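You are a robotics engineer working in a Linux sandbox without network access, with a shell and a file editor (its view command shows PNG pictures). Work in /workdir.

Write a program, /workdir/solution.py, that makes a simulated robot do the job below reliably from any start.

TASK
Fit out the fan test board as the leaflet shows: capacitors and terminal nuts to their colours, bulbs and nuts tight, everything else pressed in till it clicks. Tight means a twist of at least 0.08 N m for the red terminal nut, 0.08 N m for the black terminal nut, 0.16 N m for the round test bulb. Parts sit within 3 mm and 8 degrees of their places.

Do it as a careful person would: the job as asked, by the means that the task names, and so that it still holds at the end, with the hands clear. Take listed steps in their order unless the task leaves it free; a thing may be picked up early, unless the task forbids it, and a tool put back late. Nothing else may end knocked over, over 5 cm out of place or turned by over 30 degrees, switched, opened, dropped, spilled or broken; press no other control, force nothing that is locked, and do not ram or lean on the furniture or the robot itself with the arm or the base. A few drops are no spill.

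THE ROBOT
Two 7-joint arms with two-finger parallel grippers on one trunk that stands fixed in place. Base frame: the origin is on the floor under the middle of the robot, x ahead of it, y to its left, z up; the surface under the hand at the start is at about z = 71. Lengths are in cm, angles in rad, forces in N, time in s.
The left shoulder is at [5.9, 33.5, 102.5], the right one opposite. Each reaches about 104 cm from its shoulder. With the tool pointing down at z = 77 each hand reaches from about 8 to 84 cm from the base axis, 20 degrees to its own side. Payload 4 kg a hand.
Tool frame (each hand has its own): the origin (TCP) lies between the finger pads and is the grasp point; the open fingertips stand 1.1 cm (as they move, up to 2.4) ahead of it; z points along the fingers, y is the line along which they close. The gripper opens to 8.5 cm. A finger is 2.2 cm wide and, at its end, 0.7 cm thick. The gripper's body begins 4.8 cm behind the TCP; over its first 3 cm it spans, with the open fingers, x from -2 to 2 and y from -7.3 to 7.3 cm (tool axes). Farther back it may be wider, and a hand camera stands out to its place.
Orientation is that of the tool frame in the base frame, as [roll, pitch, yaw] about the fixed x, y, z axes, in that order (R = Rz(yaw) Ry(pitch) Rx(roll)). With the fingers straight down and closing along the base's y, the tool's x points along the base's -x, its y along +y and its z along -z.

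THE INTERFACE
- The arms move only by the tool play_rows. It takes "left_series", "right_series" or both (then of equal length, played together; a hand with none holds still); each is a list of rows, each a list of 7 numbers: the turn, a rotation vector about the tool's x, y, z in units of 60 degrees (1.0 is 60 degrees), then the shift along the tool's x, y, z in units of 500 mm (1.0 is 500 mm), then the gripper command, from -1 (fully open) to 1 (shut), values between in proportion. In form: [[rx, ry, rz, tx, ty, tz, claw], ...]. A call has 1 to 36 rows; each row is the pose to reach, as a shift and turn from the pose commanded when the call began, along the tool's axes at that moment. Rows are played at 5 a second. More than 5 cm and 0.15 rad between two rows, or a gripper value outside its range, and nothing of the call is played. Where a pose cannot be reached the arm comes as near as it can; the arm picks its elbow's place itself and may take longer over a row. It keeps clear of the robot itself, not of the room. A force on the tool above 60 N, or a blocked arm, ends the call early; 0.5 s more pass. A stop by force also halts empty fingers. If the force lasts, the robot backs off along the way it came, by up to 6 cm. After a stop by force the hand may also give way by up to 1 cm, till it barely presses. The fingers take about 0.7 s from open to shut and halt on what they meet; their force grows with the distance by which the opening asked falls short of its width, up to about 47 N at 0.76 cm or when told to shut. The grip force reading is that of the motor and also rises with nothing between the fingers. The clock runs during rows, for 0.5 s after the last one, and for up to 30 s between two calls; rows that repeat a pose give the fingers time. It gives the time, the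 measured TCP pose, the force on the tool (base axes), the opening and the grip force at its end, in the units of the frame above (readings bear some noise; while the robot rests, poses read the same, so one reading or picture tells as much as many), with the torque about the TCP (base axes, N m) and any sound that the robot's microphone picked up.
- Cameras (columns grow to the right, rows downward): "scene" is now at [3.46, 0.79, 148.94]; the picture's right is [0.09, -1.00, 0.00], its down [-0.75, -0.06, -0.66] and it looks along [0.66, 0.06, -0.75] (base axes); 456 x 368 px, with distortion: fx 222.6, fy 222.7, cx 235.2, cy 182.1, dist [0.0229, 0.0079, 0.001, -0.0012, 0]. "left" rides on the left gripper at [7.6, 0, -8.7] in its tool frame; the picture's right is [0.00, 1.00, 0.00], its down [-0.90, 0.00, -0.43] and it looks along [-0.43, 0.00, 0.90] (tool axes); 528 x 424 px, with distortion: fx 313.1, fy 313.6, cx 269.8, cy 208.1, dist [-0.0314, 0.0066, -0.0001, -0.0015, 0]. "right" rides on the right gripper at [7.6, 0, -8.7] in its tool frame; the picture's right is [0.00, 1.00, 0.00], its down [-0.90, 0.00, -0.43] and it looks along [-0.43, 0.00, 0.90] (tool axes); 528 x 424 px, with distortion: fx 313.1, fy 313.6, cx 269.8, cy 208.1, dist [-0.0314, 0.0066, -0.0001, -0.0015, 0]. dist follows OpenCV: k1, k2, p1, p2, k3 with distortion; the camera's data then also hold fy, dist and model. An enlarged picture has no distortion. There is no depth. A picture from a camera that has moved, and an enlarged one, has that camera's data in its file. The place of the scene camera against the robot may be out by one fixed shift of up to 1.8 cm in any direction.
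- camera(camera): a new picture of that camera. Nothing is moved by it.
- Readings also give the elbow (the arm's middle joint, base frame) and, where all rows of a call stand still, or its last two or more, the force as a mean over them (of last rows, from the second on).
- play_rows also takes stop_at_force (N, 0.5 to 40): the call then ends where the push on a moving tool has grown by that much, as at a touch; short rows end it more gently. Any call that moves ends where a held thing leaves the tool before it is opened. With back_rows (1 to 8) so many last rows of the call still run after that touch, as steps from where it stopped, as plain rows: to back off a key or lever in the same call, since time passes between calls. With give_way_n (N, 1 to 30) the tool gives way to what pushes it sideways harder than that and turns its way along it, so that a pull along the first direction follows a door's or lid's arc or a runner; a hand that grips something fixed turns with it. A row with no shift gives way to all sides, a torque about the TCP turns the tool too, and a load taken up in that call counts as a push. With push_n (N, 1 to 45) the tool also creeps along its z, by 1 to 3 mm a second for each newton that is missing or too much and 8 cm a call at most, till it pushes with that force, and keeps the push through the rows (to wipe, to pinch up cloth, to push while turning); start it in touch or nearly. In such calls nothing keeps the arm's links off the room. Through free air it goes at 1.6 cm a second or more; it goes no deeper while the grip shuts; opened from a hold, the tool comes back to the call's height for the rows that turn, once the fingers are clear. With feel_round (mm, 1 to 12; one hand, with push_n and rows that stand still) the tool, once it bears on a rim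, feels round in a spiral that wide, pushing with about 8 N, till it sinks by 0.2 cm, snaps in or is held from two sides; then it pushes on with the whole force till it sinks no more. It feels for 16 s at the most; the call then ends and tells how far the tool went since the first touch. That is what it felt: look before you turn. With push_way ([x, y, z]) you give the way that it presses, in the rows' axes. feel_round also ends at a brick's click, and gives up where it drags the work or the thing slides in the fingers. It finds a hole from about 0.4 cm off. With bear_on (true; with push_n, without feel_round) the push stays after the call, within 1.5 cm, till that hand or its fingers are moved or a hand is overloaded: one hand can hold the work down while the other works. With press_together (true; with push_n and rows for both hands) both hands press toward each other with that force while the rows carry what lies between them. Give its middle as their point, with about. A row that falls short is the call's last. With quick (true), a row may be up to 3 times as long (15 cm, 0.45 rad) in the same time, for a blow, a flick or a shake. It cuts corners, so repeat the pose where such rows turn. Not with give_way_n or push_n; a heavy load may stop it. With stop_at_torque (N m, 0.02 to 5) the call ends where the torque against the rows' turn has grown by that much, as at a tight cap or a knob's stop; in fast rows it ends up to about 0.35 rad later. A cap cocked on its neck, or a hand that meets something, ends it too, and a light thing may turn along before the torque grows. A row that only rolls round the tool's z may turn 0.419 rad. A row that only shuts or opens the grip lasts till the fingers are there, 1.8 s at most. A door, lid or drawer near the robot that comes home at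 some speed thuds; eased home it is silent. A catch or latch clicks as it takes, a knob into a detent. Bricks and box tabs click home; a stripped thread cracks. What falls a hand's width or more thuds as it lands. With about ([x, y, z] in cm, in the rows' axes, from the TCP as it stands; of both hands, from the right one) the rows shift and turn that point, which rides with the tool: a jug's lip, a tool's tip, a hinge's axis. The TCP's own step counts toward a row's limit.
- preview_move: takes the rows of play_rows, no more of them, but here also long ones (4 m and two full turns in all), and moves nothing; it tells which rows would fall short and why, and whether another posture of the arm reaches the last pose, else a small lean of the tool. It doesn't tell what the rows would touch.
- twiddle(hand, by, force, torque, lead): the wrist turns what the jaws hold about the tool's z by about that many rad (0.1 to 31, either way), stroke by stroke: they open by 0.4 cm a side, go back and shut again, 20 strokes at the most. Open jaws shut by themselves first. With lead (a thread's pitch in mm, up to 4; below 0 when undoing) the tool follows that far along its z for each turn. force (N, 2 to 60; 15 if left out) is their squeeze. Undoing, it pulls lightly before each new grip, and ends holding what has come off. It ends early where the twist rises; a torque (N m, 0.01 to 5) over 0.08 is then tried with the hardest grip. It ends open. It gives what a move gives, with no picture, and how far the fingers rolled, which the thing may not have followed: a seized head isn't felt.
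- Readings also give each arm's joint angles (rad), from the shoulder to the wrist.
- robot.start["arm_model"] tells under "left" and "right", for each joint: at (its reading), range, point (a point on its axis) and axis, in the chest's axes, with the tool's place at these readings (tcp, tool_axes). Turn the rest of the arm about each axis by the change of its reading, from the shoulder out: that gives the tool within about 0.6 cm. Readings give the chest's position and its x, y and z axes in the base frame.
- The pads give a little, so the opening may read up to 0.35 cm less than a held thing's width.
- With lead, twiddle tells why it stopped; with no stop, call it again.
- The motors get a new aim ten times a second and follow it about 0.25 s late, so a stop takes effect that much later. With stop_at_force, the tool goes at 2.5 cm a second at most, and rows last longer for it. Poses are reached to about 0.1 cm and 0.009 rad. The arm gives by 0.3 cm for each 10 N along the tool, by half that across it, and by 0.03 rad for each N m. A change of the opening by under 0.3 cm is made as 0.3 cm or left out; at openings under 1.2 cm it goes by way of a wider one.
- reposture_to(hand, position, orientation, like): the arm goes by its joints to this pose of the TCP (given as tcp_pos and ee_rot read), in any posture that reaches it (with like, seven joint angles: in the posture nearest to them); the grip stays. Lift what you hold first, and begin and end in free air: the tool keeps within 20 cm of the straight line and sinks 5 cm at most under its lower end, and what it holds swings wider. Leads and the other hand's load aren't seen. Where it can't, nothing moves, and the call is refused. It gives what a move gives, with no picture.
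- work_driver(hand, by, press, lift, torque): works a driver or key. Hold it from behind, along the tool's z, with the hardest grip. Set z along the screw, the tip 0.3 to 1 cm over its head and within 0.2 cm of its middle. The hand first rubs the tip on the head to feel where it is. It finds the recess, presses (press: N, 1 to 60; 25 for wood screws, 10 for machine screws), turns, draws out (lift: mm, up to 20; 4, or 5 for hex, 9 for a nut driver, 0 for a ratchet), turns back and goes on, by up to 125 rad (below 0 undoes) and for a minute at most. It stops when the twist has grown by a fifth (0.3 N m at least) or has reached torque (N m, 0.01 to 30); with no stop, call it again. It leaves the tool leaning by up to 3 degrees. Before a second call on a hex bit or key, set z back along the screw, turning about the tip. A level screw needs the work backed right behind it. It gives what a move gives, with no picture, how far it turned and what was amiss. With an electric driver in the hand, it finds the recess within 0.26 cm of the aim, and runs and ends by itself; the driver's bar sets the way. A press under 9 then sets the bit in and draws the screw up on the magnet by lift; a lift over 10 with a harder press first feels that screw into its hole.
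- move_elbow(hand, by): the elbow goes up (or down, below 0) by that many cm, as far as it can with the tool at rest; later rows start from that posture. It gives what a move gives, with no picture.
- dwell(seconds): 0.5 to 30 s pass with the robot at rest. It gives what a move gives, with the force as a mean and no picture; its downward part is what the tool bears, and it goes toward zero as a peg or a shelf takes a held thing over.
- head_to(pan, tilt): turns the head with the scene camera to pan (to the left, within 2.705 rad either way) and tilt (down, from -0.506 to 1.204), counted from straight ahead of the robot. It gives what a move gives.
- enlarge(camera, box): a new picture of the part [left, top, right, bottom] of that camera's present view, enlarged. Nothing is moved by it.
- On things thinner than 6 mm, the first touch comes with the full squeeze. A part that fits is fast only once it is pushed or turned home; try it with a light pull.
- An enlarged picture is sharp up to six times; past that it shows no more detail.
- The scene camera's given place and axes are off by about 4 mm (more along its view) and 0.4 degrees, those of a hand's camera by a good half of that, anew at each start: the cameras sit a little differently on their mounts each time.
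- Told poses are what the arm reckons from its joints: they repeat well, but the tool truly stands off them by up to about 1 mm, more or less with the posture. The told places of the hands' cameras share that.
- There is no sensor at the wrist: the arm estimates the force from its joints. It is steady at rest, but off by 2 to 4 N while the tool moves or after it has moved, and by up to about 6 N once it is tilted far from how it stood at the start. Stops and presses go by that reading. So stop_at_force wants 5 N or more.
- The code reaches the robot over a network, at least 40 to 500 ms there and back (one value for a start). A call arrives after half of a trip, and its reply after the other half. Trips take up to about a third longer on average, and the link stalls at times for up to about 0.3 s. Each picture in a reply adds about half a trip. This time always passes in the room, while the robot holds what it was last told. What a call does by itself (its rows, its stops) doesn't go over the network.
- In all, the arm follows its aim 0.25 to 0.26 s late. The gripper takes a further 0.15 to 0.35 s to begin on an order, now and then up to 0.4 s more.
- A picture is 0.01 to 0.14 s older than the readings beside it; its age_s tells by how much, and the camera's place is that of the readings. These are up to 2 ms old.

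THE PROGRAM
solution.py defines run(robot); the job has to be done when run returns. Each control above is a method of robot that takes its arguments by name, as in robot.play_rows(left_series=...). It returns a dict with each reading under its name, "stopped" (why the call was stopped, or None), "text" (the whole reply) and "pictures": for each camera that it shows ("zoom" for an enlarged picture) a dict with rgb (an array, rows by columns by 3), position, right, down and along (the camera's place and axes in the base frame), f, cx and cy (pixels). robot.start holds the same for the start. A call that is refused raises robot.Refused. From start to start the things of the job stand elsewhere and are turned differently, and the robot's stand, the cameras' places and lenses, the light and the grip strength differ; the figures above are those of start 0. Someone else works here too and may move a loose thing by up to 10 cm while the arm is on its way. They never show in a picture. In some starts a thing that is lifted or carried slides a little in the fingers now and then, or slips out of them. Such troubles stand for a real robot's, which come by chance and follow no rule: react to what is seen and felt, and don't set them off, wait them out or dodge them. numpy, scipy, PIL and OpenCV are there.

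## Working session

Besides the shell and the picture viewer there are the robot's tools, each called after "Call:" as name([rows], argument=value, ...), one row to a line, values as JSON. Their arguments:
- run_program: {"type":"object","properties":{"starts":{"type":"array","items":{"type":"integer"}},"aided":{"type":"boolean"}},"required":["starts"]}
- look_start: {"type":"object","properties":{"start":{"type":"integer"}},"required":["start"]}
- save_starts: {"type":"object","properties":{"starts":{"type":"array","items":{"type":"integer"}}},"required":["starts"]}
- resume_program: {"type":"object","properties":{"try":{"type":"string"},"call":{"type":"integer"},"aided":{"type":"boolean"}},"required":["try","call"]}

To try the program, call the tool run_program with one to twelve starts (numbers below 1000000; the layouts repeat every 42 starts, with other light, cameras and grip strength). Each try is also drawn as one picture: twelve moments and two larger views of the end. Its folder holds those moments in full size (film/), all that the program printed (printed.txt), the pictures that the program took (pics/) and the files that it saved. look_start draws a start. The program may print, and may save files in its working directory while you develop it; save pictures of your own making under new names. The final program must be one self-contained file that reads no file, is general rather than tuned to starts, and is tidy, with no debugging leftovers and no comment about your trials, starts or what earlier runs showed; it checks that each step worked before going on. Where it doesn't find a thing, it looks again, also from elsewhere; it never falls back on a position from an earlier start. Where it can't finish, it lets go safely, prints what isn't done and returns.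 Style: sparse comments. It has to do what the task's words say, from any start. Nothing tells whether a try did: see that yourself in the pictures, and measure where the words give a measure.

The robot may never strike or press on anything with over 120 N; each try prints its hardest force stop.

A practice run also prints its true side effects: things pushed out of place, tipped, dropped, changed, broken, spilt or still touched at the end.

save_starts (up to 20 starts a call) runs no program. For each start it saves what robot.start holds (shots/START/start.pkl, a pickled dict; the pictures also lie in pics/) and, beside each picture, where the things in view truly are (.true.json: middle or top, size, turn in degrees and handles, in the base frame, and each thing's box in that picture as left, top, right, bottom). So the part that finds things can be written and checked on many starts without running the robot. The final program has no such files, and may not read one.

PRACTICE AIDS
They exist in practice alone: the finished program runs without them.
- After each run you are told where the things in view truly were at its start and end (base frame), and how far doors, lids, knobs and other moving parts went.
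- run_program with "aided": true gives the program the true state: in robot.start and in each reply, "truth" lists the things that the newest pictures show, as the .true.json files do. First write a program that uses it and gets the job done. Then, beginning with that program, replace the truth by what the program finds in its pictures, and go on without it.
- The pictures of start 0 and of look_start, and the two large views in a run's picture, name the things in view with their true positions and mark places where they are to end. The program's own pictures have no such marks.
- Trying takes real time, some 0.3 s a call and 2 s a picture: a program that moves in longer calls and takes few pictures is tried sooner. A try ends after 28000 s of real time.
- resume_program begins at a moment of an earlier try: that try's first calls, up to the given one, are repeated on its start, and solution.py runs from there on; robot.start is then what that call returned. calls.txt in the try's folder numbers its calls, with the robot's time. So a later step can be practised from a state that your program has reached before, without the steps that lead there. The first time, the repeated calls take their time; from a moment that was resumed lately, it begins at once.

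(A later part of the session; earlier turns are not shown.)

```bash
cd /workdir; sed -n 1,470p solution.py
```

```text
"""Fits out the fan test board: finds the parts with the hand cameras, turns them upright and seats them."""
import contextlib
import functools
import itertools
import operator

import cv2
import numpy as np
from scipy.spatial import ConvexHull
from scipy.spatial.transform import Rotation

DEG = np.pi / 180
EX, EY, EZ = np.eye(3)
first_of = operator.itemgetter(0)

# Log ratios red to green and green to blue, their spreads, and the range of brightness.
PALETTE = {"any": (0, 0, 99, 99, 0, 999), "white": (0.04, 0.04, 0.06, 0.08, 105, 999),
           "cream": (0.1, 0.22, 0.08, 0.09, 70, 999), "black": (0.07, 0.04, 0.12, 0.15, 0, 95),
           "red": (1.15, 0.25, 0.33, 0.25, 0, 999), "yellow": (0.23, 1.2, 0.12, 0.33, 40, 999),
           "blue": (-0.42, -0.43, 0.22, 0.2, 0, 999), "green": (-0.52, 0.45, 0.22, 0.2, 0, 999),
           "brass": (0.25, 0.78, 0.13, 0.25, 0, 999), "steel": (0.06, 0.05, 0.13, 0.15, 45, 999),
           "brown": (0.5, 0.4, 0.12, 0.18, 0, 130), "plate": (-0.045, -0.04, 0.05, 0.05, 70, 210),
           "mat": (0.25, 0.37, 0.07, 0.1, 45, 180), "dark": (0.1, 0.12, 0.2, 0.3, 0, 85)}
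COLOURS = list(PALETTE)


# ---------------------------------------------------------------- poses

def unit(v):
    v = np.asarray(v, float)
    return v / (np.linalg.norm(v, axis=-1, keepdims=True) + 1e-12)


def turn(v):
    return Rotation.from_rotvec(v).as_matrix()


def about(axis, a):
    return turn(np.multiply.outer(np.asarray(a, float), axis))


def yaws(step, span=360):
    return about(EZ, np.arange(0, span, step) * DEG)


def rotvec(R):
    return Rotation.from_matrix(R).as_rotvec()


def angle(a, b):
    return float(np.arccos(np.clip(unit(a) @ unit(b), -1, 1)))


def swing(a, b):
    """The shortest rotation that takes direction a to direction b."""
    return turn(unit(np.cross(a, b)) * angle(a, b))


def pose(R=None, p=(0, 0, 0)):
    R = np.eye(3) if R is None else np.asarray(R)
    p = np.asarray(p, float)
    T = np.zeros(np.broadcast_shapes(R.shape[:-2], p.shape[:-1]) + (4, 4))
    T[..., :3, :3], T[..., :3, 3], T[..., 3, 3] = R, p, 1
    return T


def shift(x=0.0, y=0.0, z=0.0):
    return pose(None, (x, y, z))


def moved(T, d):
    return pose(T[:3, :3], T[:3, 3] + d)


def inv(T):
    Rt = np.swapaxes(T[..., :3, :3], -1, -2)
    return pose(Rt, -(Rt @ T[..., :3, 3:])[..., 0])


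def apply(T, P):
    return P @ np.swapaxes(T[..., :3, :3], -1, -2) + (T[:3, 3] if T.ndim == 2 else T[..., None, :3, 3])


def frame(z, y):
    z = unit(z)
    y = unit(y - z * (z @ y))
    return np.stack([np.cross(y, z), y, z], 1)


def gap(A, B):
    return float(np.linalg.norm(A[:3, 3] - B[:3, 3])), float(np.linalg.norm(rotvec(A[:3, :3].T @ B[:3, :3])))


def between(A, B, t):
    return pose(A[:3, :3] @ turn(rotvec(A[:3, :3].T @ B[:3, :3]) * t), A[:3, 3] + (B[:3, 3] - A[:3, 3]) * t)


def spaced(length, step, least=1):
    n = max(least, int(round(length / step + 0.013)))
    return (np.arange(n) + 0.5) / n


# ---------------------------------------------------------------- shapes

class Shape:
    """A rigid thing made of convex pieces, with the edges and the coloured skin that a camera sees of it."""

    def __init__(self, step=0.22):
        self.step = step
        self.hulls, self.corners, self.edge_rows, self.limb_rows, self.skin_rows = [], [], [], [], []
        self.globe = None

    def _hull(self, V):
        planes = ConvexHull(V).equations
        self.hulls.append(planes[np.unique(planes.round(4), axis=0, return_index=True)[1]])
        self.corners.append(np.asarray(V))

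    def _edges(self, P, T, n1, n2, colour, radius=0.0, flat=False):
        rows = np.zeros((len(P), 15))
        for k, v in enumerate((P, T, n1, n2)):
            rows[:, 3 * k:3 * k + 3] = v
        rows[:, 12:] = radius, flat, COLOURS.index(colour)
        self.edge_rows.append(rows)

    def _skin(self, P, n, colour, weight=1):
        rows = np.zeros((len(P), 8))
        rows[:, :3], rows[:, 3:6], rows[:, 6:] = P, n, (COLOURS.index(colour), weight)
        self.skin_rows.append(rows)

    def line(self, a, b, n1, n2, colour, radius=0.0, flat=False):
        a, b = np.asarray(a, float), np.asarray(b, float)
        t = spaced(np.linalg.norm(b - a), self.step)[:, None]
        self._edges(a + (b - a) * t, unit(b - a), n1, n2, colour, radius, flat)

    def block(self, size, centre, colour, radius=0.0, R=np.eye(3), edges=True):
        half, centre = np.array(size) / 2, np.asarray(centre, float)
        signs = np.array(list(itertools.product((-1, 1), repeat=3)))
        bevels = np.eye(3) if radius else [0]
        self._hull(centre + np.concatenate([signs * (half - radius + radius * b) for b in bevels]) @ R.T)
        if not edges:
            return self
        core = R * (half - radius)
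        for i, j, k in ((0, 1, 2), (1, 2, 0), (2, 0, 1)):
            for a, b in itertools.product((-1, 1), repeat=2):
                mid = centre + a * core[:, j] + b * core[:, k]
                self.line(mid - core[:, i], mid + core[:, i], a * R[:, j], b * R[:, k], colour, radius)
            u, v = (2 * spaced(size[m], 2.2 * self.step) - 1 for m in (j, k))
            patch = np.array([s * core[:, j] + t * core[:, k] for s in u for t in v])
            for a in (-1, 1):
                self._skin(centre + a * half[i] * R[:, i] + patch, a * R[:, i], colour)
        return self

    def _round(self, r, step):
        phi = 2 * np.pi * spaced(2 * np.pi * r, step, 8)
        return np.stack([np.cos(phi), np.sin(phi), 0 * phi], 1)

    def lathe(self, profile, colour, at=(0, 0), hull=True, bare=()):
        """A solid of revolution; the profile lists (radius, height) from the bottom up."""
        at = np.array([*at, 0.0])
        pts = np.array([(0, profile[0][1]), *profile, (0, profile[-1][1])], float)
        d = np.diff(pts, axis=0)
        normals = unit(np.stack([d[:, 1], -d[:, 0]], 1))
        if hull:
            self._hull(np.concatenate([at + self._round(1, 0.39) * r + z * EZ for r, z in profile]))
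        for k, (nr, nz) in enumerate(normals):
            length = np.linalg.norm(d[k])
            if k and pts[k, 0] > 0.1 and normals[k - 1] @ normals[k] < 0.9:
                e = self._round(pts[k, 0], self.step)
                self._edges(at + e * pts[k, 0] + pts[k, 1] * EZ, np.cross(EZ, e),
                            e * normals[k - 1, 0] + EZ * normals[k - 1, 1], e * nr + EZ * nz, colour)
            if length < 0.05:
                continue
            if nr > 0.05:
                for r, z in pts[k] + d[k] * spaced(length, self.step)[:, None]:
                    self.limb_rows += [[*at[:2], r, z, nr, nz, side, COLOURS.index(colour)] for side in (-1, 1)]
            if k not in bare and length > 0.25:
                for r, z in pts[k] + d[k] * spaced(length, 2.2 * self.step)[:, None]:
                    e = self._round(r, 2.2 * self.step)
                    self._skin(at + e * r + z * EZ, e * nr + EZ * nz, colour)
        return self

    def ball(self, r, z, colour):
        k = np.arange(160) + 0.5
        up, phi = 1 - k / 80, k * np.pi * (3 - 5 ** 0.5)
        n = np.stack([np.sqrt(1 - up ** 2) * np.cos(phi), np.sqrt(1 - up ** 2) * np.sin(phi), up], 1)
        self._hull(n * r + z * EZ)
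        self._skin(n * r + z * EZ, n, colour)
        self.globe = (r, z * EZ, COLOURS.index(colour))
        return self

    def disc(self, r, z, colour, at=(0, 0), up=1, weight=0, rim=True):
        """A round patch or the mouth of a hole on a level face; weight is how much its colour counts."""
        e, at = self._round(r, self.step), np.array([*at, z])
        if rim:
            self._edges(at + e * r, np.cross(up * EZ, e), up * EZ, up * EZ, colour, flat=True)
        if weight:
            self._skin(at + self._round(r / 2, self.step) * r / 2, up * EZ, colour, weight)
        return self

    def window(self, size, centre, colour, corner=0.0, grain=0.0):
        """A rectangular patch or the mouth of a slot on a level face; grain spaces its skin."""
        half = np.array([*size, 0.0]) / 2
        for out in (EX, EY, -EX, -EY):
            mid, along = centre + half * out, (half - corner) * np.cross(EZ, out)
            self.line(mid - along, mid + along, EZ, EZ, colour, flat=True)
        if grain:
            patch = itertools.product(2 * spaced(size[0], grain) - 1, 2 * spaced(size[1], grain) - 1, [0])
            self._skin(centre + half * np.array(list(patch)), EZ, colour)
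        return self

    def finish(self):
        def outside(P):
            return ~np.any([(P @ h[:, :3].T + h[:, 3]).max(1) < -0.01 for h in self.hulls], 0)

        def stack(rows, n):
            return np.vstack([np.zeros((0, n))] + [np.atleast_2d(r) for r in rows])

        e, s = stack(self.edge_rows, 15), stack(self.skin_rows, 8)
        self.edges = e[outside(e[:, :3] + unit(e[:, 6:9] + e[:, 9:12]) * (e[:, 12:13] + 0.05))]
        self.skin = s[outside(s[:, :3] + s[:, 3:6] * 0.05)]
        self.limbs = stack(self.limb_rows, 8)
        self.points = np.concatenate(self.corners)
        self.low, self.high = self.points.min(0), self.points.max(0)
        self.middle = (self.low + self.high) / 2
        self.reach = np.linalg.norm(self.points - self.middle, axis=1).max()
        self.centres = np.array([V.mean(0) for V in self.corners])
        self.radii = np.array([np.linalg.norm(V - V.mean(0), axis=1).max() for V in self.corners])
        return self

    def hides(self, P, eye, margin=0.03):
        """Which points lie behind or inside the shape, seen from eye; a negative margin grows the shape."""
        hidden, ray, to = np.zeros(len(P), bool), eye - P, eye - self.centres
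        near = (to ** 2).sum(1) - (unit(ray) @ to.T) ** 2 < (self.radii + abs(margin)) ** 2
        for k in np.nonzero(near.any(0))[0]:
            h, i = self.hulls[k], near[:, k]
            d, v = P[i] @ h[:, :3].T + h[:, 3] + margin, ray[i] @ h[:, :3].T
            t = -d / np.where(np.abs(v) < 1e-9, 1e-9, v)
            hidden[i] |= np.where(v < 0, t, 0).max(1).clip(0) < np.where(v >= 0, t, 1).min(1).clip(None, 1)
        return hidden

    def distance(self, P):
        return np.min([(P @ h[:, :3].T + h[:, 3]).max(-1) for h in self.hulls], 0)

    def contour(self, eye, every=1):
        """Per eye: edge points, their outward normals across the view, their role and their colour.

        The role is 0 for unseen, 1 for a crease, 2 for a mark and 3 for the outline."""
        eye = eye[..., None, :]
        e, m = self.edges[::every], self.limbs[(np.arange(len(self.limbs)) // 2) % every == 0]
        ray = unit(eye - e[:, :3])
        s1, s2 = (ray * e[:, 6:9]).sum(-1), (ray * e[:, 9:12]).sum(-1)
        rim = (s1 > 0) != (s2 > 0)
        role = np.where(rim, 3, np.where(np.minimum(s1, s2) > 0.12, 1 + e[:, 13], 0))
        out = unit(np.where(rim, np.abs(s2), 1)[..., None] * e[:, 6:9]
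                   + np.where(rim, np.abs(s1), 1)[..., None] * e[:, 9:12])
        across = np.cross(e[:, 3:6], ray)
        role = np.where((across ** 2).sum(-1) > 0.08, role, 0)
        across = unit(across) * np.where(((across * out).sum(-1) < 0) & (e[:, 13] == 0), -1, 1)[..., None]
        d = eye[..., :2] - m[:, :2]
        rho = np.linalg.norm(d, axis=-1) + 1e-9
        c = (m[:, 2] - m[:, 5] / m[:, 4] * (eye[..., 2] - m[:, 3])) / rho
        phi = np.arctan2(d[..., 1], d[..., 0]) + m[:, 6] * np.arccos(c.clip(-1, 1))
        cos, sin = np.cos(phi), np.sin(phi)
        limb = np.stack([m[:, 0] + m[:, 2] * cos, m[:, 1] + m[:, 2] * sin, m[:, 3] + 0 * cos], -1)
        normal = np.stack([m[:, 4] * cos, m[:, 4] * sin, m[:, 5] + 0 * cos], -1)
        found = [(e[:, :3] + out * e[:, 12:13], across, role, e[:, 14]),
                 (limb, normal, np.where(np.abs(c) < 0.995, 3, 0), m[:, 7])]
        if self.globe:
            r, centre, colour = self.globe
            ray, ring = unit(eye - centre), self._round(r, self.step * every)
            side = unit(np.cross(ray, [0.013, 0.007, 1]))
            s = r / np.linalg.norm(eye - centre, axis=-1, keepdims=True)
            normal = (ring[:, :1] * side + ring[:, 1:2] * np.cross(ray, side)) * np.sqrt(1 - s * s) + ray * s
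            limb = centre + r * normal
            found.append((limb, normal, np.where(normal[..., 2] > -0.75, 3, 0), np.full(len(ring), colour)))
        P, M, role, colour = zip(*found)
        return (np.concatenate(P, -2), np.concatenate(M, -2),
                np.concatenate(role, -1).astype(int), np.concatenate(colour).astype(int))


# ---------------------------------------------------------------- the things of the job

ROW = 7.2
BAYS = -0.4 - 4.3 * np.arange(4)
FUSE_BAYS = 4.6 + 4.2 * np.arange(3)
TERMINALS = {"red": -9.2, "black": -13.5}
SOCKETS = (5.5, 12.2)
RING_COLOURS = ("white", "yellow", "blue", "green")
TABLE_HEIGHT, BOARD_HEIGHT, MAT_HEIGHT = 71.0, 4.5, 0.8


def board_shape():
    """Origin in the middle of the plate's top, x away from the robot."""
    s = Shape(0.3).block((22, 32, BOARD_HEIGHT), (0, 0, -BOARD_HEIGHT / 2), "any", edges=False)
    s.window((22, 32), (0, 0, 0), "plate", 0.6, 2.0).window((4.02, 4.42), (0, 11.2, 0), "brown", 0.1, 1.2)
    s.disc(0.6, 0.01, "any", (0, 5)).disc(0.9, 0.01, "any", (0, 5))
    for y, colour in zip(BAYS, RING_COLOURS):
        s.window((4.02, 2.22), (0, y, 0), "brown", 0.1, 1.1)
        s.lathe([(1.5, 0), (1.5, 1.4)], colour, (ROW, y), bare=(0, 2)).disc(1.22, 1.4, "any", (ROW, y))
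    for y, x in itertools.product(BAYS[:2], (-0.95, 0.95)):
        s.disc(0.19, 0.01, "any", (x - ROW, y)).disc(0.41, 0.01, "brass", (x - ROW, y))
    for colour, y in TERMINALS.items():
        s.lathe([(1.1, 0), (1.1, 0.5)], colour, (-ROW, y)).lathe([(0.3, 0.5), (0.3, 1.8)], "brass", (-ROW, y))
    for y in FUSE_BAYS:
        s.block((5.2, 2.4, 1.4), (-ROW, y, 0.7), "any", edges=False)
        s.window((5.2, 2.4), (-ROW, y, 1.4), "white", 0.4, 1.2)
    for y in SOCKETS:
        s.lathe([(2.7, 0), (2.7, 0.4)], "white", (ROW, y))
        s.lathe([(1.9, 0.4), (1.9, 2.95)], "white", (ROW, y), bare=(2,)).disc(1.47, 2.95, "any", (ROW, y))
    return s.finish()


def rocker_shape():
    s = Shape().block((4.0, 2.2, 2.6), (0, 0, 1.3), "white", 0.06)
    for k in (-1, 1):
        s.block((1.9, 1.6, 0.6), (0.6 * k, 0, 2.68), "white", R=turn(-0.13 * k * EY))
    return s.finish()


def regulator_shape():
    s = Shape().block((4.0, 4.4, 2.6), (0, 0, 1.3), "cream", 0.06)
    return s.lathe([(0.3, 2.6), (0.3, 3.8)], "steel").finish()


def knob_shape():
    s = Shape(0.18).lathe([(1.3, 0), (1.22, 1.68), (0.98, 1.8)], "black", bare=(3,))
    return s.disc(0.79, 1.8, "white", weight=3).finish()


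def lens_shape():
    s = Shape(0.14).lathe([(0.5, 0), (0.6, 0.1), (0.6, 0.97)], "black")
    return s.lathe([(0.85, 0.97), (0.85, 1.9), (0.62, 2.45), (0.1, 2.6)], "red").finish()


def capacitor_shape(colour):
    s = Shape().lathe([(1.2, 0), (1.2, 4.44), (1.07, 4.6)], colour, bare=(0, 3))
    return s.disc(0.98, 4.6, "dark", weight=8).disc(0.98, 0, colour, up=-1, weight=8, rim=False).finish()


def fuse_shape():
    s = Shape(0.2).block((4.6, 2.0, 1.4), (0, 0, 0.7), "white", 0.3).block((3.3, 1.2, 1.3), (0, 0, 1.75), "white", 0.3)
    for x in (-1.4, 1.4):
        s.block((0.8, 0.12, 1.3), (x, 0, -0.45), "brass")
    return s.finish()


def link_shape():
    s = Shape(0.18).block((3.2, 1.4, 2.3), (0, 0, 1.05), "black", 0.25)
    for x in (-0.95, 0.95):
        s.lathe([(0.08, -1.3), (0.19, -1.1), (0.19, 0.1)], "brass", (x, 0))
    return s.finish()


def nut_shape(colour):
    s = Shape(0.18).lathe([(1.24, 0), (1.24, 1.6)], colour)
    return s.disc(0.41, 1.6, "any").disc(0.41, 0, "any", up=-1).finish()


def bulb_shape():
    s = Shape(0.22).lathe([(0.45, 0), (1.3, 0.68), (1.3, 2.56)], "steel").lathe([(1.28, 2.56), (1.63, 3.9)], "white")
    return s.ball(2.25, 5.35, "white").finish()


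MAT_SIZE = (27.0, 25.5)
MAT_PLACES = {side: np.array([-6.3, y, MAT_HEIGHT - BOARD_HEIGHT]) for side, y in (("left", 30.5), ("right", -30.5))}
LEAFLET_PLACE = np.array([21.3, -3.5, -BOARD_HEIGHT])
HOLDERS = {"lens": [(-7.5, -7.5)], "fuse": [(0.5, -8), (0.5, 0), (0.5, 8)], "link": [(-8, 3.5), (-8, 9.5)],
           "bulb": [(9.5, -5), (9.5, 5)]}


def mat_shape(side):
    """Origin in the middle of the top; the holders stand on it."""
    s = Shape(0.4).block((*MAT_SIZE, MAT_HEIGHT), (0, 0, -MAT_HEIGHT / 2), "any", edges=False)
    s.window(MAT_SIZE, (0, 0, 0), "mat", 0.3, 2.5)
    if side == "right":
        return s.block((2.6, 2.6, 1.05), (*HOLDERS["lens"][0], 0.525), "brown", 0.1).finish()
    for (x, y), (dx, length) in itertools.product(HOLDERS["fuse"], ((-2.12, 0.4), (0, 1.6), (2.12, 0.4))):
        s.block((length, 1.6, 1.3), (x + dx, y, 0.65), "brown", 0.08)
    for at in HOLDERS["link"]:
        s.block((3.4, 1.6, 1.3), (*at, 0.65), "brown", 0.1)
    for at in HOLDERS["bulb"]:
        s.lathe([(1.97, 0), (1.97, 2.0)], "brown", at, bare=(0, 2))
    return s.finish()


def leaflet_shape():
    """The sheet on its stand; origin on the table, in the middle of its foot."""
    s, up = Shape(0.6), 31 * about(EY, 29 * DEG) @ EZ
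    corners, front = np.array([21.5 * EY, -21.5 * EY, up - 21.5 * EY, up + 21.5 * EY]), unit(np.cross(up, EY))
    s._hull(np.vstack([corners, corners[:2] + 22 * EX]))
    for a, b in zip(corners, np.roll(corners, -1, 0)):
        s.line(a, b, front, front, "white", flat=True)
        s._skin(a + (b - a) * spaced(20, 1)[:, None] + 0.6 * unit(np.cross(front, b - a)), front, "white")
    return s.finish()


def fingertip(opening):
    """How far the fingertips stand ahead of the TCP."""
    return 1.08 + 0.95 * (np.sqrt(5.715 ** 2 - (opening / 2 - 0.49) ** 2) - 4.3)


def hand_boxes(opening):
    """The gripper as boxes (size, centre, axes) in the tool frame, the fingers first."""
    def bar(a, b, width, thickness):
        a, b = np.array([0, *a]), np.array([0, *b])
        length = np.linalg.norm(b - a) + 0.6 * thickness
        return (width, thickness, length), (a + b) / 2, frame(b - a, np.cross(b - a, EX))

    h, t, crank, level = opening / 2, fingertip(opening), (8.5 - opening) / 8.5 * 0.8 - 0.12, np.eye(3)
    boxes = []
    for s in (-1, 1):
        heel, knee = (s * (h + 2.57), t - 5.1), (s * (3.06 + 3.17 * np.cos(crank)), 3.17 * np.sin(crank) - 8.36)
        boxes += [((2.2, 0.75, 3.75), (0, s * (h + 0.375), t - 1.875), level),
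                  ((1.4, 0.6, 3.95), (0, s * (h + 1.0), t - 2.325), level),
                  bar((s * (h + 0.9), t - 4.2), heel, 2.7, 1.5),
                  bar((s * (h + 0.8), t - 4.5), (s * 1.32, -7.76), 3.9, 1.2),
                  bar(heel, knee, 2.7, 1.4), bar(knee, (s * 3.06, -8.36), 2.0, 1.4)]
    boxes += [((4.0, 7.5, 4), (0, 0, -8.6), level), ((7.2, 7.2, 5), (0, 0, -11.4), level),
              ((8.4, 8.4, 16), (0, 0, -22), level), ((2.6, 2.6, 2.6), (8.2, 0, -9.9), turn(-0.445 * EY)),
              ((4.6, 1.2, 1.0), (5.4, 0, -11.6), turn(-0.5 * EY)), ((4.4, 9.2, 2.6), (6, 0, -15.4), level),
              ((2.2, 3.6, 3.8), (-4.9, 0, -10), level)]
    return [tuple(np.array(v, float) for v in box) for box in boxes]


@functools.lru_cache(None)
def hand_shape(opening):
    s = Shape()
    for size, centre, R in hand_boxes(opening)[:13]:
        s.block(size, centre, "any", R=R, edges=False)
    return s.finish()


UPRIGHT, ON_SIDE, ON_END, UPSIDE_DOWN = np.eye(3), turn(90 * DEG * EX), turn(90 * DEG * EY), turn(180 * DEG * EX)


class Kind:
    """A sort of part, with the ways it may lie: the usual ones and those after a fall."""

    def __init__(self, name, shape, colour, is_round, usual, fallen, in_holder=None):
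        self.name, self.shape, self.colour, self.round = name, shape, COLOURS.index(colour), is_round
        self.family = name.split()[-1]
        self.usual, self.rests, self.in_holder = usual, usual + fallen, in_holder
        self.twins = pose(yaws(15 if is_round else 180))
        inside = np.stack(np.meshgrid(*[np.arange(a + 0.1, b, 0.25) for a, b in zip(shape.low, shape.high)]), -1)
        self.core = inside[shape.distance(inside) < -0.2]

    def differ(self, A, B):
        """The shift and the turn between two poses, leaving out what makes no difference to the part."""
        turned = angle(A[:3, 2], B[:3, 2]) if self.round else min(gap(A @ S, B)[1] for S in self.twins)
        return np.linalg.norm(apply(A, self.shape.middle) - apply(B, self.shape.middle)), turned


KINDS = {k.name: k for k in [
    Kind("rocker", rocker_shape(), "white", False, [UPRIGHT, ON_SIDE], [ON_END, UPSIDE_DOWN]),
    Kind("regulator", regulator_shape(), "cream", False, [UPRIGHT], [ON_SIDE, ON_END, turn(148 * DEG * EX)]),
    Kind("knob", knob_shape(), "black", True, [UPRIGHT], [ON_SIDE, UPSIDE_DOWN]),
    Kind("lens", lens_shape(), "red", True, [ON_SIDE], [UPRIGHT], 0.05),
    *[Kind(c + " capacitor", capacitor_shape(c), c, True, [ON_SIDE, UPRIGHT], [UPSIDE_DOWN]) for c in RING_COLOURS],
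    Kind("fuse", fuse_shape(), "white", False, [ON_SIDE], [ON_END, UPSIDE_DOWN, turn(48 * DEG * EX)], 1.3),
    Kind("link", link_shape(), "black", False, [ON_SIDE], [ON_END, UPSIDE_DOWN], 1.3),
    *[Kind(c + " nut", nut_shape(c), c, True, [UPRIGHT], [ON_SIDE]) for c in ("red", "black")],
    Kind("bulb", bulb_shape(), "white", True, [turn(79 * DEG * EX)], [], 0.1)]}
BOARD, LEAFLET, MATS = board_shape(), leaflet_shape(), {side: mat_shape(side) for side in ("right", "left")}


# ---------------------------------------------------------------- vision

def colour_table():
    r, g, b = np.meshgrid(*[np.arange(4.0, 256, 8) + 10] * 3, indexing="ij")
    rg, gb, light = np.log(r / g).ravel(), np.log(g / b).ravel(), np.log((r + g + b) / 3).ravel()
```

Call:
run_program(starts=[32,33,34,35,36,37,38,39,40,41])

```text
start 32: the program ran to its end; ended at 2068 s after 885 calls; force stops 0; side effects: none; picture: runs/032_start32/film.png
truly, at the start (base frame, cm): fan test board middle [60.5, -11.0, 74.7], turned -90.0 degrees; white rocker module middle [52.3, -44.9, 72.9], turned -78.0 degrees; white rocker module middle [42.6, -20.5, 72.1], turned -147.0 degrees; white rocker module middle [50.7, -36.1, 72.9], turned 40.0 degrees; white rocker module middle [68.3, -52.7, 72.8], turned 0.0 degrees; cream regulator module middle [43.3, -31.1, 73.7], turned 145.0 degrees; black regulator knob middle [61.6, -46.1, 72.7], turned -124.0 degrees; red neon lens middle [52.3, -30.2, 72.6], turned 42.0 degrees; white test capacitor middle [62.6, -41.0, 73.0], turned -81.0 degrees; yellow test capacitor middle [78.7, -43.7, 72.2], turned -55.0 degrees; blue test capacitor middle [71.9, -44.9, 72.2], turned 56.0 degrees; green test capacitor middle [74.5,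 -32.3, 72.2], turned -174.0 degrees; porcelain fuse carrier middle [50.9, 28.5, 73.0], turned 134.0 degrees; porcelain fuse carrier middle [51.2, 22.3, 72.8], turned -57.0 degrees; porcelain fuse carrier middle [54.3, 11.6, 73.7], turned -91.0 degrees; black shorting link middle [46.1, 29.3, 73.6], turned -91.0 degrees
truly, at the end (base frame, cm): fan test board middle [60.4, -10.9, 74.7], turned -90.0 degrees; white rocker module middle [60.4, -19.9, 76.0], turned -90.0 degrees; white rocker module middle [60.4, -11.3, 76.0], turned -90.0 degrees; white rocker module middle [60.4, -24.2, 76.0], turned -90.0 degrees; white rocker module middle [60.4, -15.6, 76.0], turned -90.0 degrees; cream regulator module middle [60.4, 0.3, 76.3], turned -90.0 degrees; black regulator knob middle [60.4, 0.3, 78.0], turned 174.0 degrees; red neon lens middle [60.4, -5.9, 75.9], turned -93.0 degrees; white test capacitor middle [67.6, -11.3, 77.9], turned -126.0 degrees; yellow test capacitor middle [67.6, -15.6, 77.9], turned -76.0 degrees; blue test capacitor middle [67.6, -19.9, 77.9], turned -59.0 degrees; green test capacitor middle [67.6, -24.2, 77.9], turned -5.0 degrees; porcelain fuse carrier middle [53.3, -2.1, 77.7], turned -90.0 degrees; porcelain fuse carrier middle [53.3, 2.1, 77.6], turned 90.0 degrees; porcelain fuse carrier middle [53.2, -6.3, 77.7], turned 90.0 degrees; black shorting link middle [53.2, -11.3, 76.3], turned 89.0 degrees

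start 33: the program ran to its end; ended at 1792 s after 928 calls; force stops 0; side effects: none; picture: runs/032_start33/film.png
truly, at the start (base frame, cm): fan test board middle [60.5, 9.0, 74.7], turned -90.0 degrees; white rocker module middle [43.3, -2.2, 72.1], turned -30.0 degrees; white rocker module middle [41.5, -16.9, 72.9], turned 175.0 degrees; white rocker module middle [48.7, -15.4, 72.9], turned -29.0 degrees; white rocker module middle [40.8, -25.8, 72.9], turned 169.0 degrees; cream regulator module middle [42.3, -7.6, 73.4], turned 0.0 degrees; black regulator knob middle [61.1, -13.6, 72.7], turned -141.0 degrees; red neon lens middle [50.8, -27.8, 72.6], turned 110.0 degrees; white test capacitor middle [69.1, -20.6, 72.7], turned -37.0 degrees; yellow test capacitor middle [66.7, -13.7, 73.0], turned -106.0 degrees; blue test capacitor middle [70.7, -11.6, 72.2], turned -89.0 degrees; green test capacitor middle [80.0, -28.0, 72.2], turned 179.0 degrees; porcelain fuse carrier middle [54.9, 35.4, 72.8], turned -118.0 degrees; porcelain fuse carrier middle [52.1, 44.4, 72.8], turned -18.0 degrees; porcelain fuse carrier middle [46.4, 37.6, 72.8], turned -62.0 degrees; black shorting link middle [47.1, 49.7, 73.6], turned -86.0 degrees
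truly, at the end (base frame, cm): fan test board middle [60.5, 9.0, 74.7], turned -90.0 degrees; white rocker module middle [60.5, -4.3, 76.0], turned 90.0 degrees; white rocker module middle [60.5, 8.6, 76.0], turned 90.0 degrees; white rocker module middle [60.5, 4.3, 76.0], turned -90.0 degrees; white rocker module middle [60.5, 0.0, 76.0], turned -90.0 degrees; cream regulator module middle [60.5, 20.2, 76.3], turned 90.0 degrees; black regulator knob middle [60.5, 20.2, 78.0], turned 128.0 degrees; red neon lens middle [60.5, 14.0, 75.9], turned -71.0 degrees; white test capacitor middle [67.7, 8.6, 77.9], turned -133.0 degrees; yellow test capacitor middle [67.7, 4.3, 77.9], turned -41.0 degrees; blue test capacitor middle [67.7, 0.0, 77.9], turned 31.0 degrees; green test capacitor middle [67.7, -4.3, 77.9], turned -135.0 degrees; porcelain fuse carrier middle [53.4, 22.0, 77.7], turned 90.0 degrees; porcelain fuse carrier middle [53.3, 17.8, 77.7], turned 90.0 degrees; porcelain fuse carrier middle [53.3, 13.6, 77.6], turned 90.0 degrees; black shorting link middle [53.3, 8.6, 76.3], turned 90.0 degrees

start 34: the program ran to its end; ended at 1928 s after 893 calls; force stops 0; side effects: none; picture: runs/032_start34/film.png
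truly, at the start (base frame, cm): fan test board middle [60.5, 9.0, 74.7], turned -90.0 degrees; white rocker module middle [44.0, -2.0, 72.1], turned 1.0 degrees; white rocker module middle [51.2, -11.0, 72.9], turned -75.0 degrees; white rocker module middle [59.3, -24.5, 72.9], turned 138.0 degrees; white rocker module middle [44.2, -31.2, 72.9], turned -143.0 degrees; cream regulator module middle [44.9, -7.6, 73.5], turned -71.0 degrees; black regulator knob middle [50.9, -23.2, 72.7], turned 21.0 degrees; red neon lens middle [59.2, -10.5, 72.6], turned -14.0 degrees; white test capacitor middle [72.0, -19.3, 72.2], turned -17.0 degrees; yellow test capacitor middle [76.1, -10.7, 72.2], turned -40.0 degrees; blue test capacitor middle [76.2, -29.1, 72.2], turned -82.0 degrees; green test capacitor middle [76.6, -22.5, 72.2], turned 175.0 degrees; porcelain fuse carrier middle [56.2, 48.4, 73.7], turned -91.0 degrees; porcelain fuse carrier middle [56.0, 40.4, 73.7], turned -91.0 degrees; porcelain fuse carrier middle [53.1, 35.7, 72.8], turned -112.0 degrees; black shorting link middle [50.1, 47.9, 72.5], turned -167.0 degrees
truly, at the end (base frame, cm): fan test board middle [60.4, 9.1, 74.7], turned -90.0 degrees; white rocker module middle [60.4, -4.2, 76.0], turned 90.0 degrees; white rocker module middle [60.4, 4.4, 76.0], turned 90.0 degrees; white rocker module middle [60.4, 8.7, 76.0], turned 90.0 degrees; white rocker module middle [60.4, 0.1, 76.0], turned 90.0 degrees; cream regulator module middle [60.4, 20.3, 76.3], turned -90.0 degrees; black regulator knob middle [60.4, 20.3, 78.0], turned 21.0 degrees; red neon lens middle [60.4, 14.1, 75.9], turned 148.0 degrees; white test capacitor middle [67.6, 8.7, 77.9], turned 50.0 degrees; yellow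 test capacitor middle [67.6, 4.4, 77.9], turned -44.0 degrees; blue test capacitor middle [67.6, 0.1, 78.0], turned -90.0 degrees; green test capacitor middle [67.6, -4.2, 77.9], turned -166.0 degrees; porcelain fuse carrier middle [53.3, 17.9, 77.7], turned 90.0 degrees; porcelain fuse carrier middle [53.2, 13.7, 77.7], turned -90.0 degrees; porcelain fuse carrier middle [53.3, 22.1, 77.6], turned -90.0 degrees; black shorting link middle [53.2, 4.4, 76.3], turned -91.0 degrees

start 35: the program ran to its end; ended at 1932 s after 975 calls; force stops 0; side effects: none; picture: runs/032_start35/film.png
truly, at the start (base frame, cm): fan test board middle [55.5, -1.0, 74.7], turned -90.0 degrees; white rocker module middle [36.4, -33.8, 72.9], turned 169.0 degrees; white rocker module middle [50.5, -36.2, 72.9], turned -165.0 degrees; white rocker module middle [45.5, -36.4, 72.9], turned -80.0 degrees; white rocker module middle [50.3, -44.0, 72.9], turned 102.0 degrees; cream regulator module middle [45.0, -23.5, 73.7], turned 175.0 degrees; black regulator knob middle [38.8, -12.0, 71.9], turned 45.0 degrees; red neon lens middle [41.5, -16.6, 71.8], turned -65.0 degrees; white test capacitor middle [65.4, -35.0, 72.2], turned 61.0 degrees; yellow test capacitor middle [59.6, -27.4, 73.0], turned -41.0 degrees; blue test capacitor middle [63.7, -30.4, 72.2], turned 87.0 degrees; green test capacitor middle [64.8, -23.4, 72.2], turned -61.0 degrees; porcelain fuse carrier middle [50.0, 39.3, 73.7], turned -87.0 degrees; porcelain fuse carrier middle [39.9, 21.2, 72.8], turned -78.0 degrees; porcelain fuse carrier middle [50.8, 23.4, 73.7], turned -87.0 degrees; black shorting link middle [37.9, 35.3, 72.5], turned 106.0 degrees
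truly, at the end (base frame, cm): fan test board middle [55.4, -0.9, 74.7], turned -90.0 degrees; white rocker module middle [55.3, -14.2, 76.0], turned 90.0 degrees; white rocker module middle [55.4, -1.3, 76.0], turned 90.0 degrees; white rocker module middle [55.4, -9.9, 76.0], turned -90.0 degrees; white rocker module middle [55.4, -5.6, 76.0], turned -90.0 degrees; cream regulator module middle [55.5, 10.3, 76.3], turned -90.0 degrees; black regulator knob middle [55.5, 10.3, 78.0], turned -150.0 degrees; red neon lens middle [55.4, 4.1, 75.9], turned -34.0 degrees; white test capacitor middle [62.6, -1.4, 77.9], turned -141.0 degrees; yellow test capacitor middle [62.6, -5.7, 77.9], turned -150.0 degrees; blue test capacitor middle [62.6, -10.0, 77.9], turned 119.0 degrees; green test capacitor middle [62.5, -14.3, 77.9], turned -166.0 degrees; porcelain fuse carrier middle [48.3, 7.9, 77.7], turned 90.0 degrees; porcelain fuse carrier middle [48.3, 12.1, 77.7], turned -90.0 degrees; porcelain fuse carrier middle [48.3, 3.7, 77.7], turned 90.0 degrees; black shorting link middle [48.2, -5.6, 76.3], turned -90.0 degrees

start 36: the program ran to its end; ended at 2085 s after 1013 calls; force stops 0; side effects: none; picture: runs/032_start36/film.png
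truly, at the start (base frame, cm): fan test board middle [70.5, 9.0, 74.7], turned -90.0 degrees; white rocker module middle [57.6, -18.7, 72.9], turned -71.0 degrees; white rocker module middle [54.7, -5.9, 72.1], turned -1.0 degrees; white rocker module middle [66.2, -24.6, 73.3], turned -90.0 degrees; white rocker module middle [62.6, -30.1, 72.9], turned -17.0 degrees; cream regulator module middle [56.7, -13.3, 73.7], turned -90.0 degrees; black regulator knob middle [52.6, -21.7, 72.7], turned -8.0 degrees; red neon lens middle [64.9, -12.3, 72.6], turned 133.0 degrees; white test capacitor middle [73.1, -21.7, 73.0], turned 151.0 degrees; yellow test capacitor middle [76.3, -14.4, 73.0], turned 158.0 degrees; blue test capacitor middle [86.6, -26.2, 72.2], turned -60.0 degrees; green test capacitor middle [84.4, -14.0, 72.2], turned 175.0 degrees; porcelain fuse carrier middle [53.9, 27.2, 72.8], turned -156.0 degrees; porcelain fuse carrier middle [54.1, 45.5, 72.8], turned -62.0 degrees; porcelain fuse carrier middle [62.1, 33.3, 72.8], turned 85.0 degrees; black shorting link middle [55.1, 21.9, 71.7], turned 155.0 degrees
truly, at the end (base frame, cm): fan test board middle [70.5, 9.0, 74.7], turned -90.0 degrees; white rocker module middle [70.4, 0.0, 76.0], turned -90.0 degrees; white rocker module middle [70.4, -4.3, 76.0], turned -91.0 degrees; white rocker module middle [70.5, 8.6, 76.0], turned -90.0 degrees; white rocker module middle [70.5, 4.3, 76.0], turned -90.0 degrees; cream regulator module middle [70.5, 20.2, 76.3], turned 89.0 degrees; black regulator knob middle [70.5, 20.2, 78.0], turned 10.0 degrees; red neon lens middle [70.5, 14.0, 75.9], turned 136.0 degrees; white test capacitor middle [77.7, 8.6, 77.9], turned -116.0 degrees; yellow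 test capacitor middle [77.7, 4.3, 77.9], turned -147.0 degrees; blue test capacitor middle [77.7, 0.0, 77.9], turned 32.0 degrees; green test capacitor middle [77.7, -4.3, 77.9], turned 24.0 degrees; porcelain fuse carrier middle [63.3, 13.6, 77.7], turned 90.0 degrees; porcelain fuse carrier middle [63.3, 17.8, 77.7], turned 90.0 degrees; porcelain fuse carrier middle [63.3, 22.0, 77.7], turned -90.0 degrees; black shorting link middle [63.3, 4.3, 76.3], turned -90.0 degrees

start 37: the program ran to its end; ended at 2116 s after 959 calls; force stops 0; side effects: none; picture: runs/032_start37/film.png
truly, at the start (base frame, cm): fan test board middle [65.5, -1.0, 74.7], turned -90.0 degrees; white rocker module middle [46.8, -37.6, 72.9], turned -169.0 degrees; white rocker module middle [53.1, -31.4, 72.9], turned 86.0 degrees; white rocker module middle [66.8, -39.5, 72.9], turned 99.0 degrees; white rocker module middle [61.7, -45.0, 72.7], turned -90.0 degrees; cream regulator module middle [48.7, -22.8, 73.7], turned -10.0 degrees; black regulator knob middle [61.6, -32.9, 72.7], turned 36.0 degrees; red neon lens middle [66.7, -21.0, 72.6], turned -113.0 degrees; white test capacitor middle [82.0, -35.3, 72.2], turned 149.0 degrees; yellow test capacitor middle [81.4, -20.5, 72.2], turned 156.0 degrees; blue test capacitor middle [74.4, -23.5, 72.6], turned 45.0 degrees; green test capacitor middle [80.1, -29.7, 72.2], turned 178.0 degrees; porcelain fuse carrier middle [49.5, 32.0, 72.8], turned -32.0 degrees; porcelain fuse carrier middle [56.3, 21.6, 72.8], turned -63.0 degrees; porcelain fuse carrier middle [62.9, 21.6, 73.7], turned -90.0 degrees; black shorting link middle [50.4, 39.3, 72.5], turned 107.0 degrees
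truly, at the end (base frame, cm): fan test board middle [65.4, -1.0, 74.7], turned -90.0 degrees; white rocker module middle [65.4, -5.7, 76.0], turned -90.0 degrees; white rocker module middle [65.4, -1.4, 76.0], turned 90.0 degrees; white rocker module middle [65.4, -10.0, 76.0], turned 90.0 degrees; white rocker module middle [65.4, -14.3, 76.0], turned -90.0 degrees; cream regulator module middle [65.4, 10.2, 76.3], turned 90.0 degrees; black regulator knob middle [65.4, 10.2, 78.0], turned 21.0 degrees; red neon lens middle [65.4, 4.0, 75.9], turned -34.0 degrees; white test capacitor middle [72.6, -1.4, 77.9], turned -134.0 degrees; yellow test capacitor middle [72.6, -5.7, 77.9], turned 46.0 degrees; blue test capacitor middle [72.6, -10.0, 77.9], turned -83.0 degrees; green test capacitor middle [72.6, -14.3, 77.9], turned -37.0 degrees; porcelain fuse carrier middle [58.3, 12.0, 77.7], turned 90.0 degrees; porcelain fuse carrier middle [58.2, 7.8, 77.7], turned -90.0 degrees; porcelain fuse carrier middle [58.3, 3.6, 77.7], turned 90.0 degrees; black shorting link middle [58.2, -1.4, 76.3], turned -90.0 degrees

start 38: the program ran to its end; ended at 3211 s after 1537 calls; force stops 0; side effects: none; picture: runs/032_start38/film.png
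truly, at the start (base frame, cm): fan test board middle [55.5, -1.0, 74.7], turned -90.0 degrees; white rocker module middle [56.2, -32.1, 72.9], turned 169.0 degrees; white rocker module middle [36.6, -19.1, 72.9], turned 107.0 degrees; white rocker module middle [47.6, -33.6, 72.9], turned -94.0 degrees; white rocker module middle [34.5, -40.1, 72.5], turned 178.0 degrees; cream regulator module middle [48.4, -21.9, 73.7], turned -38.0 degrees; black regulator knob middle [38.6, -10.4, 71.9], turned 171.0 degrees; red neon lens middle [54.1, -25.2, 72.6], turned -175.0 degrees; white test capacitor middle [71.5, -34.4, 72.2], turned -1.0 degrees; yellow test capacitor middle [67.7, -27.8, 72.2], turned -27.0 degrees; blue test capacitor middle [70.5, -28.0, 72.2], turned 165.0 degrees; green test capacitor middle [68.1, -39.2, 72.2], turned 28.0 degrees; porcelain fuse carrier middle [49.8, 39.5, 73.7], turned -89.0 degrees; porcelain fuse carrier middle [49.9, 31.5, 73.7], turned -89.0 degrees; porcelain fuse carrier middle [45.2, 23.2, 72.8], turned -61.0 degrees; black shorting link middle [47.2, 35.4, 72.5], turned 108.0 degrees
truly, at the end (base frame, cm): fan test board middle [55.5, -1.0, 74.7], turned -90.0 degrees; white rocker module middle [55.5, -1.4, 76.0], turned 90.0 degrees; white rocker module middle [55.5, -10.0, 76.0], turned 91.0 degrees; white rocker module middle [55.5, -5.7, 76.0], turned 91.0 degrees; white rocker module middle [55.5, -14.3, 76.0], turned -90.0 degrees; cream regulator module middle [55.5, 10.2, 76.3], turned 90.0 degrees; black regulator knob middle [55.5, 10.2, 78.0], turned -52.0 degrees; red neon lens middle [55.5, 4.0, 75.9], turned 52.0 degrees; white test capacitor middle [62.7, -1.4, 77.9], turned 42.0 degrees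; yellow test capacitor middle [62.7, -5.7, 78.0], turned -81.0 degrees; blue test capacitor middle [62.7, -10.0, 77.9], turned -179.0 degrees; green test capacitor middle [62.7, -14.3, 77.9], turned -45.0 degrees; porcelain fuse carrier middle [48.3, 7.7, 77.7], turned -90.0 degrees; porcelain fuse carrier middle [48.3, 3.5, 77.7], turned -90.0 degrees; porcelain fuse carrier middle [48.3, 11.9, 77.7], turned -90.0 degrees; black shorting link middle [48.3, -1.5, 76.3], turned 90.0 degrees
no link is to be found

start 39: the program ran to its end; ended at 2295 s after 1024 calls; force stops 0; side effects: none; picture: runs/032_start39/film.png
truly, at the start (base frame, cm): fan test board middle [55.5, 4.0, 74.7], turned -90.0 degrees; white rocker module middle [48.9, -20.0, 72.9], turned -87.0 degrees; white rocker module middle [40.1, -29.6, 72.9], turned 148.0 degrees; white rocker module middle [40.0, -7.6, 72.1], turned -14.0 degrees; white rocker module middle [34.5, -25.4, 72.5], turned -179.0 degrees; cream regulator module middle [40.3, -16.2, 73.7], turned -135.0 degrees; black regulator knob middle [45.7, -26.8, 72.7], turned -95.0 degrees; red neon lens middle [53.0, -33.8, 72.7], turned 63.0 degrees; white test capacitor middle [62.1, -27.8, 73.0], turned 63.0 degrees; yellow test capacitor middle [65.6, -18.3, 72.2], turned 67.0 degrees; blue test capacitor middle [65.5, -22.7, 72.2], turned 159.0 degrees; green test capacitor middle [60.9, -32.2, 73.0], turned -177.0 degrees; porcelain fuse carrier middle [40.1, 22.4, 72.8], turned -81.0 degrees; porcelain fuse carrier middle [47.4, 36.8, 72.8], turned 77.0 degrees; porcelain fuse carrier middle [49.7, 26.5, 73.7], turned -90.0 degrees; black shorting link middle [41.2, 44.0, 73.6], turned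 -90.0 degrees
truly, at the end (base frame, cm): fan test board middle [55.5, 3.9, 74.7], turned -90.0 degrees; white rocker module middle [55.5, -0.8, 76.0], turned -90.0 degrees; white rocker module middle [55.5, -5.1, 76.0], turned 90.0 degrees; white rocker module middle [55.5, -9.4, 76.0], turned -90.0 degrees; white rocker module middle [55.5, 3.5, 76.0], turned -90.0 degrees; cream regulator module middle [55.4, 15.1, 76.3], turned 90.0 degrees; black regulator knob middle [55.4, 15.1, 78.0], turned 116.0 degrees; red neon lens middle [55.5, 8.9, 75.9], turned 166.0 degrees; white test capacitor middle [62.7, 3.5, 77.9], turned 158.0 degrees; yellow test capacitor middle [62.7, -0.8, 78.0], turned 45.0 degrees; blue test capacitor middle [62.7, -5.1, 77.9], turned -56.0 degrees; green test capacitor middle [62.7, -9.4, 77.9], turned 53.0 degrees; porcelain fuse carrier middle [48.3, 8.5, 77.7], turned 90.0 degrees; porcelain fuse carrier middle [48.3, 12.7, 77.7], turned -90.0 degrees; porcelain fuse carrier middle [48.3, 16.9, 77.7], turned -90.0 degrees; black shorting link middle [48.3, 3.5, 76.3], turned -90.0 degrees

start 40: the program ran to its end; ended at 1803 s after 932 calls; force stops 0; side effects: none; picture: runs/032_start40/film.png
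truly, at the start (base frame, cm): fan test board middle [60.5, -1.0, 74.7], turned -90.0 degrees; white rocker module middle [52.4, -23.0, 72.9], turned -135.0 degrees; white rocker module middle [62.0, -28.7, 72.9], turned -113.0 degrees; white rocker module middle [42.6, -11.3, 72.1], turned 134.0 degrees; white rocker module middle [48.0, -45.7, 72.6], turned -90.0 degrees; cream regulator module middle [42.2, -18.8, 73.7], turned -76.0 degrees; black regulator knob middle [47.7, -32.8, 72.7], turned -12.0 degrees; red neon lens middle [42.2, -32.0, 72.6], turned -12.0 degrees; white test capacitor middle [65.9, -38.5, 73.0], turned 169.0 degrees; yellow test capacitor middle [72.9, -27.9, 72.2], turned -173.0 degrees; blue test capacitor middle [74.5, -22.3, 72.2], turned 158.0 degrees; green test capacitor middle [70.7, -37.8, 72.2], turned -174.0 degrees; porcelain fuse carrier middle [54.7, 37.5, 73.7], turned -90.0 degrees; porcelain fuse carrier middle [45.5, 13.5, 72.0], turned 74.0 degrees; porcelain fuse carrier middle [54.7, 21.5, 73.7], turned -90.0 degrees; black shorting link middle [48.9, 37.0, 72.5], turned -52.0 degrees
truly, at the end (base frame, cm): fan test board middle [60.4, -0.9, 74.7], turned -90.0 degrees; white rocker module middle [60.4, -1.3, 76.0], turned 90.0 degrees; white rocker module middle [60.4, -5.6, 76.0], turned -90.0 degrees; white rocker module middle [60.4, -9.9, 76.0], turned -90.0 degrees; white rocker module middle [60.4, -14.2, 76.0], turned -90.0 degrees; cream regulator module middle [60.4, 10.3, 76.3], turned -90.0 degrees; black regulator knob middle [60.4, 10.3, 78.0], turned -27.0 degrees; red neon lens middle [60.4, 4.1, 75.9], turned -90.0 degrees; white test capacitor middle [67.6, -1.4, 77.9], turned -11.0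 degrees; yellow test capacitor middle [67.6, -5.7, 77.9], turned -169.0 degrees; blue test capacitor middle [67.6, -10.0, 77.9], turned 45.0 degrees; green test capacitor middle [67.6, -14.3, 77.9], turned 22.0 degrees; porcelain fuse carrier middle [53.3, 7.9, 77.7], turned 90.0 degrees; porcelain fuse carrier middle [53.3, 12.1, 77.6], turned -90.0 degrees; porcelain fuse carrier middle [53.2, 3.7, 77.7], turned -90.0 degrees; black shorting link middle [53.2, -1.3, 76.3], turned 90.0 degrees

start 41: the program ran to its end; ended at 2125 s after 1064 calls; force stops 2, the hardest at 60 N; side effects: none; picture: runs/032_start41/film.png
truly, at the start (base frame, cm): fan test board middle [70.5, -11.0, 74.7], turned -90.0 degrees; white rocker module middle [51.6, -42.1, 72.9], turned 170.0 degrees; white rocker module middle [53.9, -27.2, 72.6], turned 90.0 degrees; white rocker module middle [63.9, -46.5, 72.9], turned -125.0 degrees; white rocker module middle [58.4, -55.7, 72.6], turned -90.0 degrees; cream regulator module middle [60.1, -34.7, 73.7], turned 156.0 degrees; black regulator knob middle [53.2, -49.3, 72.7], turned 165.0 degrees; red neon lens middle [52.8, -34.1, 72.6], turned 30.0 degrees; white test capacitor middle [82.1, -33.3, 72.2], turned -35.0 degrees; yellow test capacitor middle [74.2, -34.7, 73.0], turned -106.0 degrees; blue test capacitor middle [80.9, -39.3, 72.2], turned -95.0 degrees; green test capacitor middle [79.3, -49.2, 72.2], turned 91.0 degrees; porcelain fuse carrier middle [67.4, 28.0, 73.7], turned -93.0 degrees; porcelain fuse carrier middle [67.0, 20.1, 73.7], turned -93.0 degrees; porcelain fuse carrier middle [53.7, 5.4, 72.0], turned 8.0 degrees; black shorting link middle [56.0, 28.4, 72.5], turned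 103.0 degrees
truly, at the end (base frame, cm): fan test board middle [70.0, -11.0, 74.7], turned -91.0 degrees; white rocker module middle [69.9, -20.0, 76.0], turned -91.0 degrees; white rocker module middle [70.0, -11.4, 76.0], turned 89.0 degrees; white rocker module middle [69.9, -15.7, 76.0], turned -91.0 degrees; white rocker module middle [69.8, -24.3, 76.0], turned 89.0 degrees; cream regulator module middle [70.3, 0.2, 76.3], turned 89.0 degrees; black regulator knob middle [70.3, 0.2, 78.0], turned 150.0 degrees; red neon lens middle [70.1, -6.0, 75.9], turned -58.0 degrees; white test capacitor middle [77.2, -11.5, 77.9], turned -30.0 degrees; yellow test capacitor middle [77.1, -15.8, 77.9], turned -8.0 degrees; blue test capacitor middle [77.1, -20.1, 77.9], turned -132.0 degrees; green test capacitor middle [77.0, -24.4, 77.9], turned -168.0 degrees; porcelain fuse carrier middle [63.0, -6.2, 77.7], turned 89.0 degrees; porcelain fuse carrier middle [63.0, -2.0, 77.7], turned 89.0 degrees; porcelain fuse carrier middle [63.1, 2.2, 77.7], turned -91.0 degrees; black shorting link middle [62.7, -15.5, 76.3], turned 89.0 degrees
```

```bash
cd /workdir; for r in runs/032_*; do echo == $r; ls $r | tr '\n' ' '; echo; cat $r/printed.txt | cut -c1-160; done
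```

```text
== runs/032_start32
calls.txt film film.png pics printed.txt solution.py 
== runs/032_start33
calls.txt film film.png pics printed.txt solution.py 
== runs/032_start34
calls.txt film film.png pics printed.txt solution.py 
== runs/032_start35
calls.txt film film.png pics printed.txt solution.py 
== runs/032_start36
calls.txt film film.png pics printed.txt solution.py 
== runs/032_start37
calls.txt film film.png pics printed.txt solution.py 
== runs/032_start38
calls.txt film film.png pics printed.txt solution.py 
no link is to be found
== runs/032_start39
calls.txt film film.png pics printed.txt solution.py 
== runs/032_start40
calls.txt film film.png pics printed.txt solution.py 
== runs/032_start41
calls.txt film film.png pics printed.txt solution.py 
```

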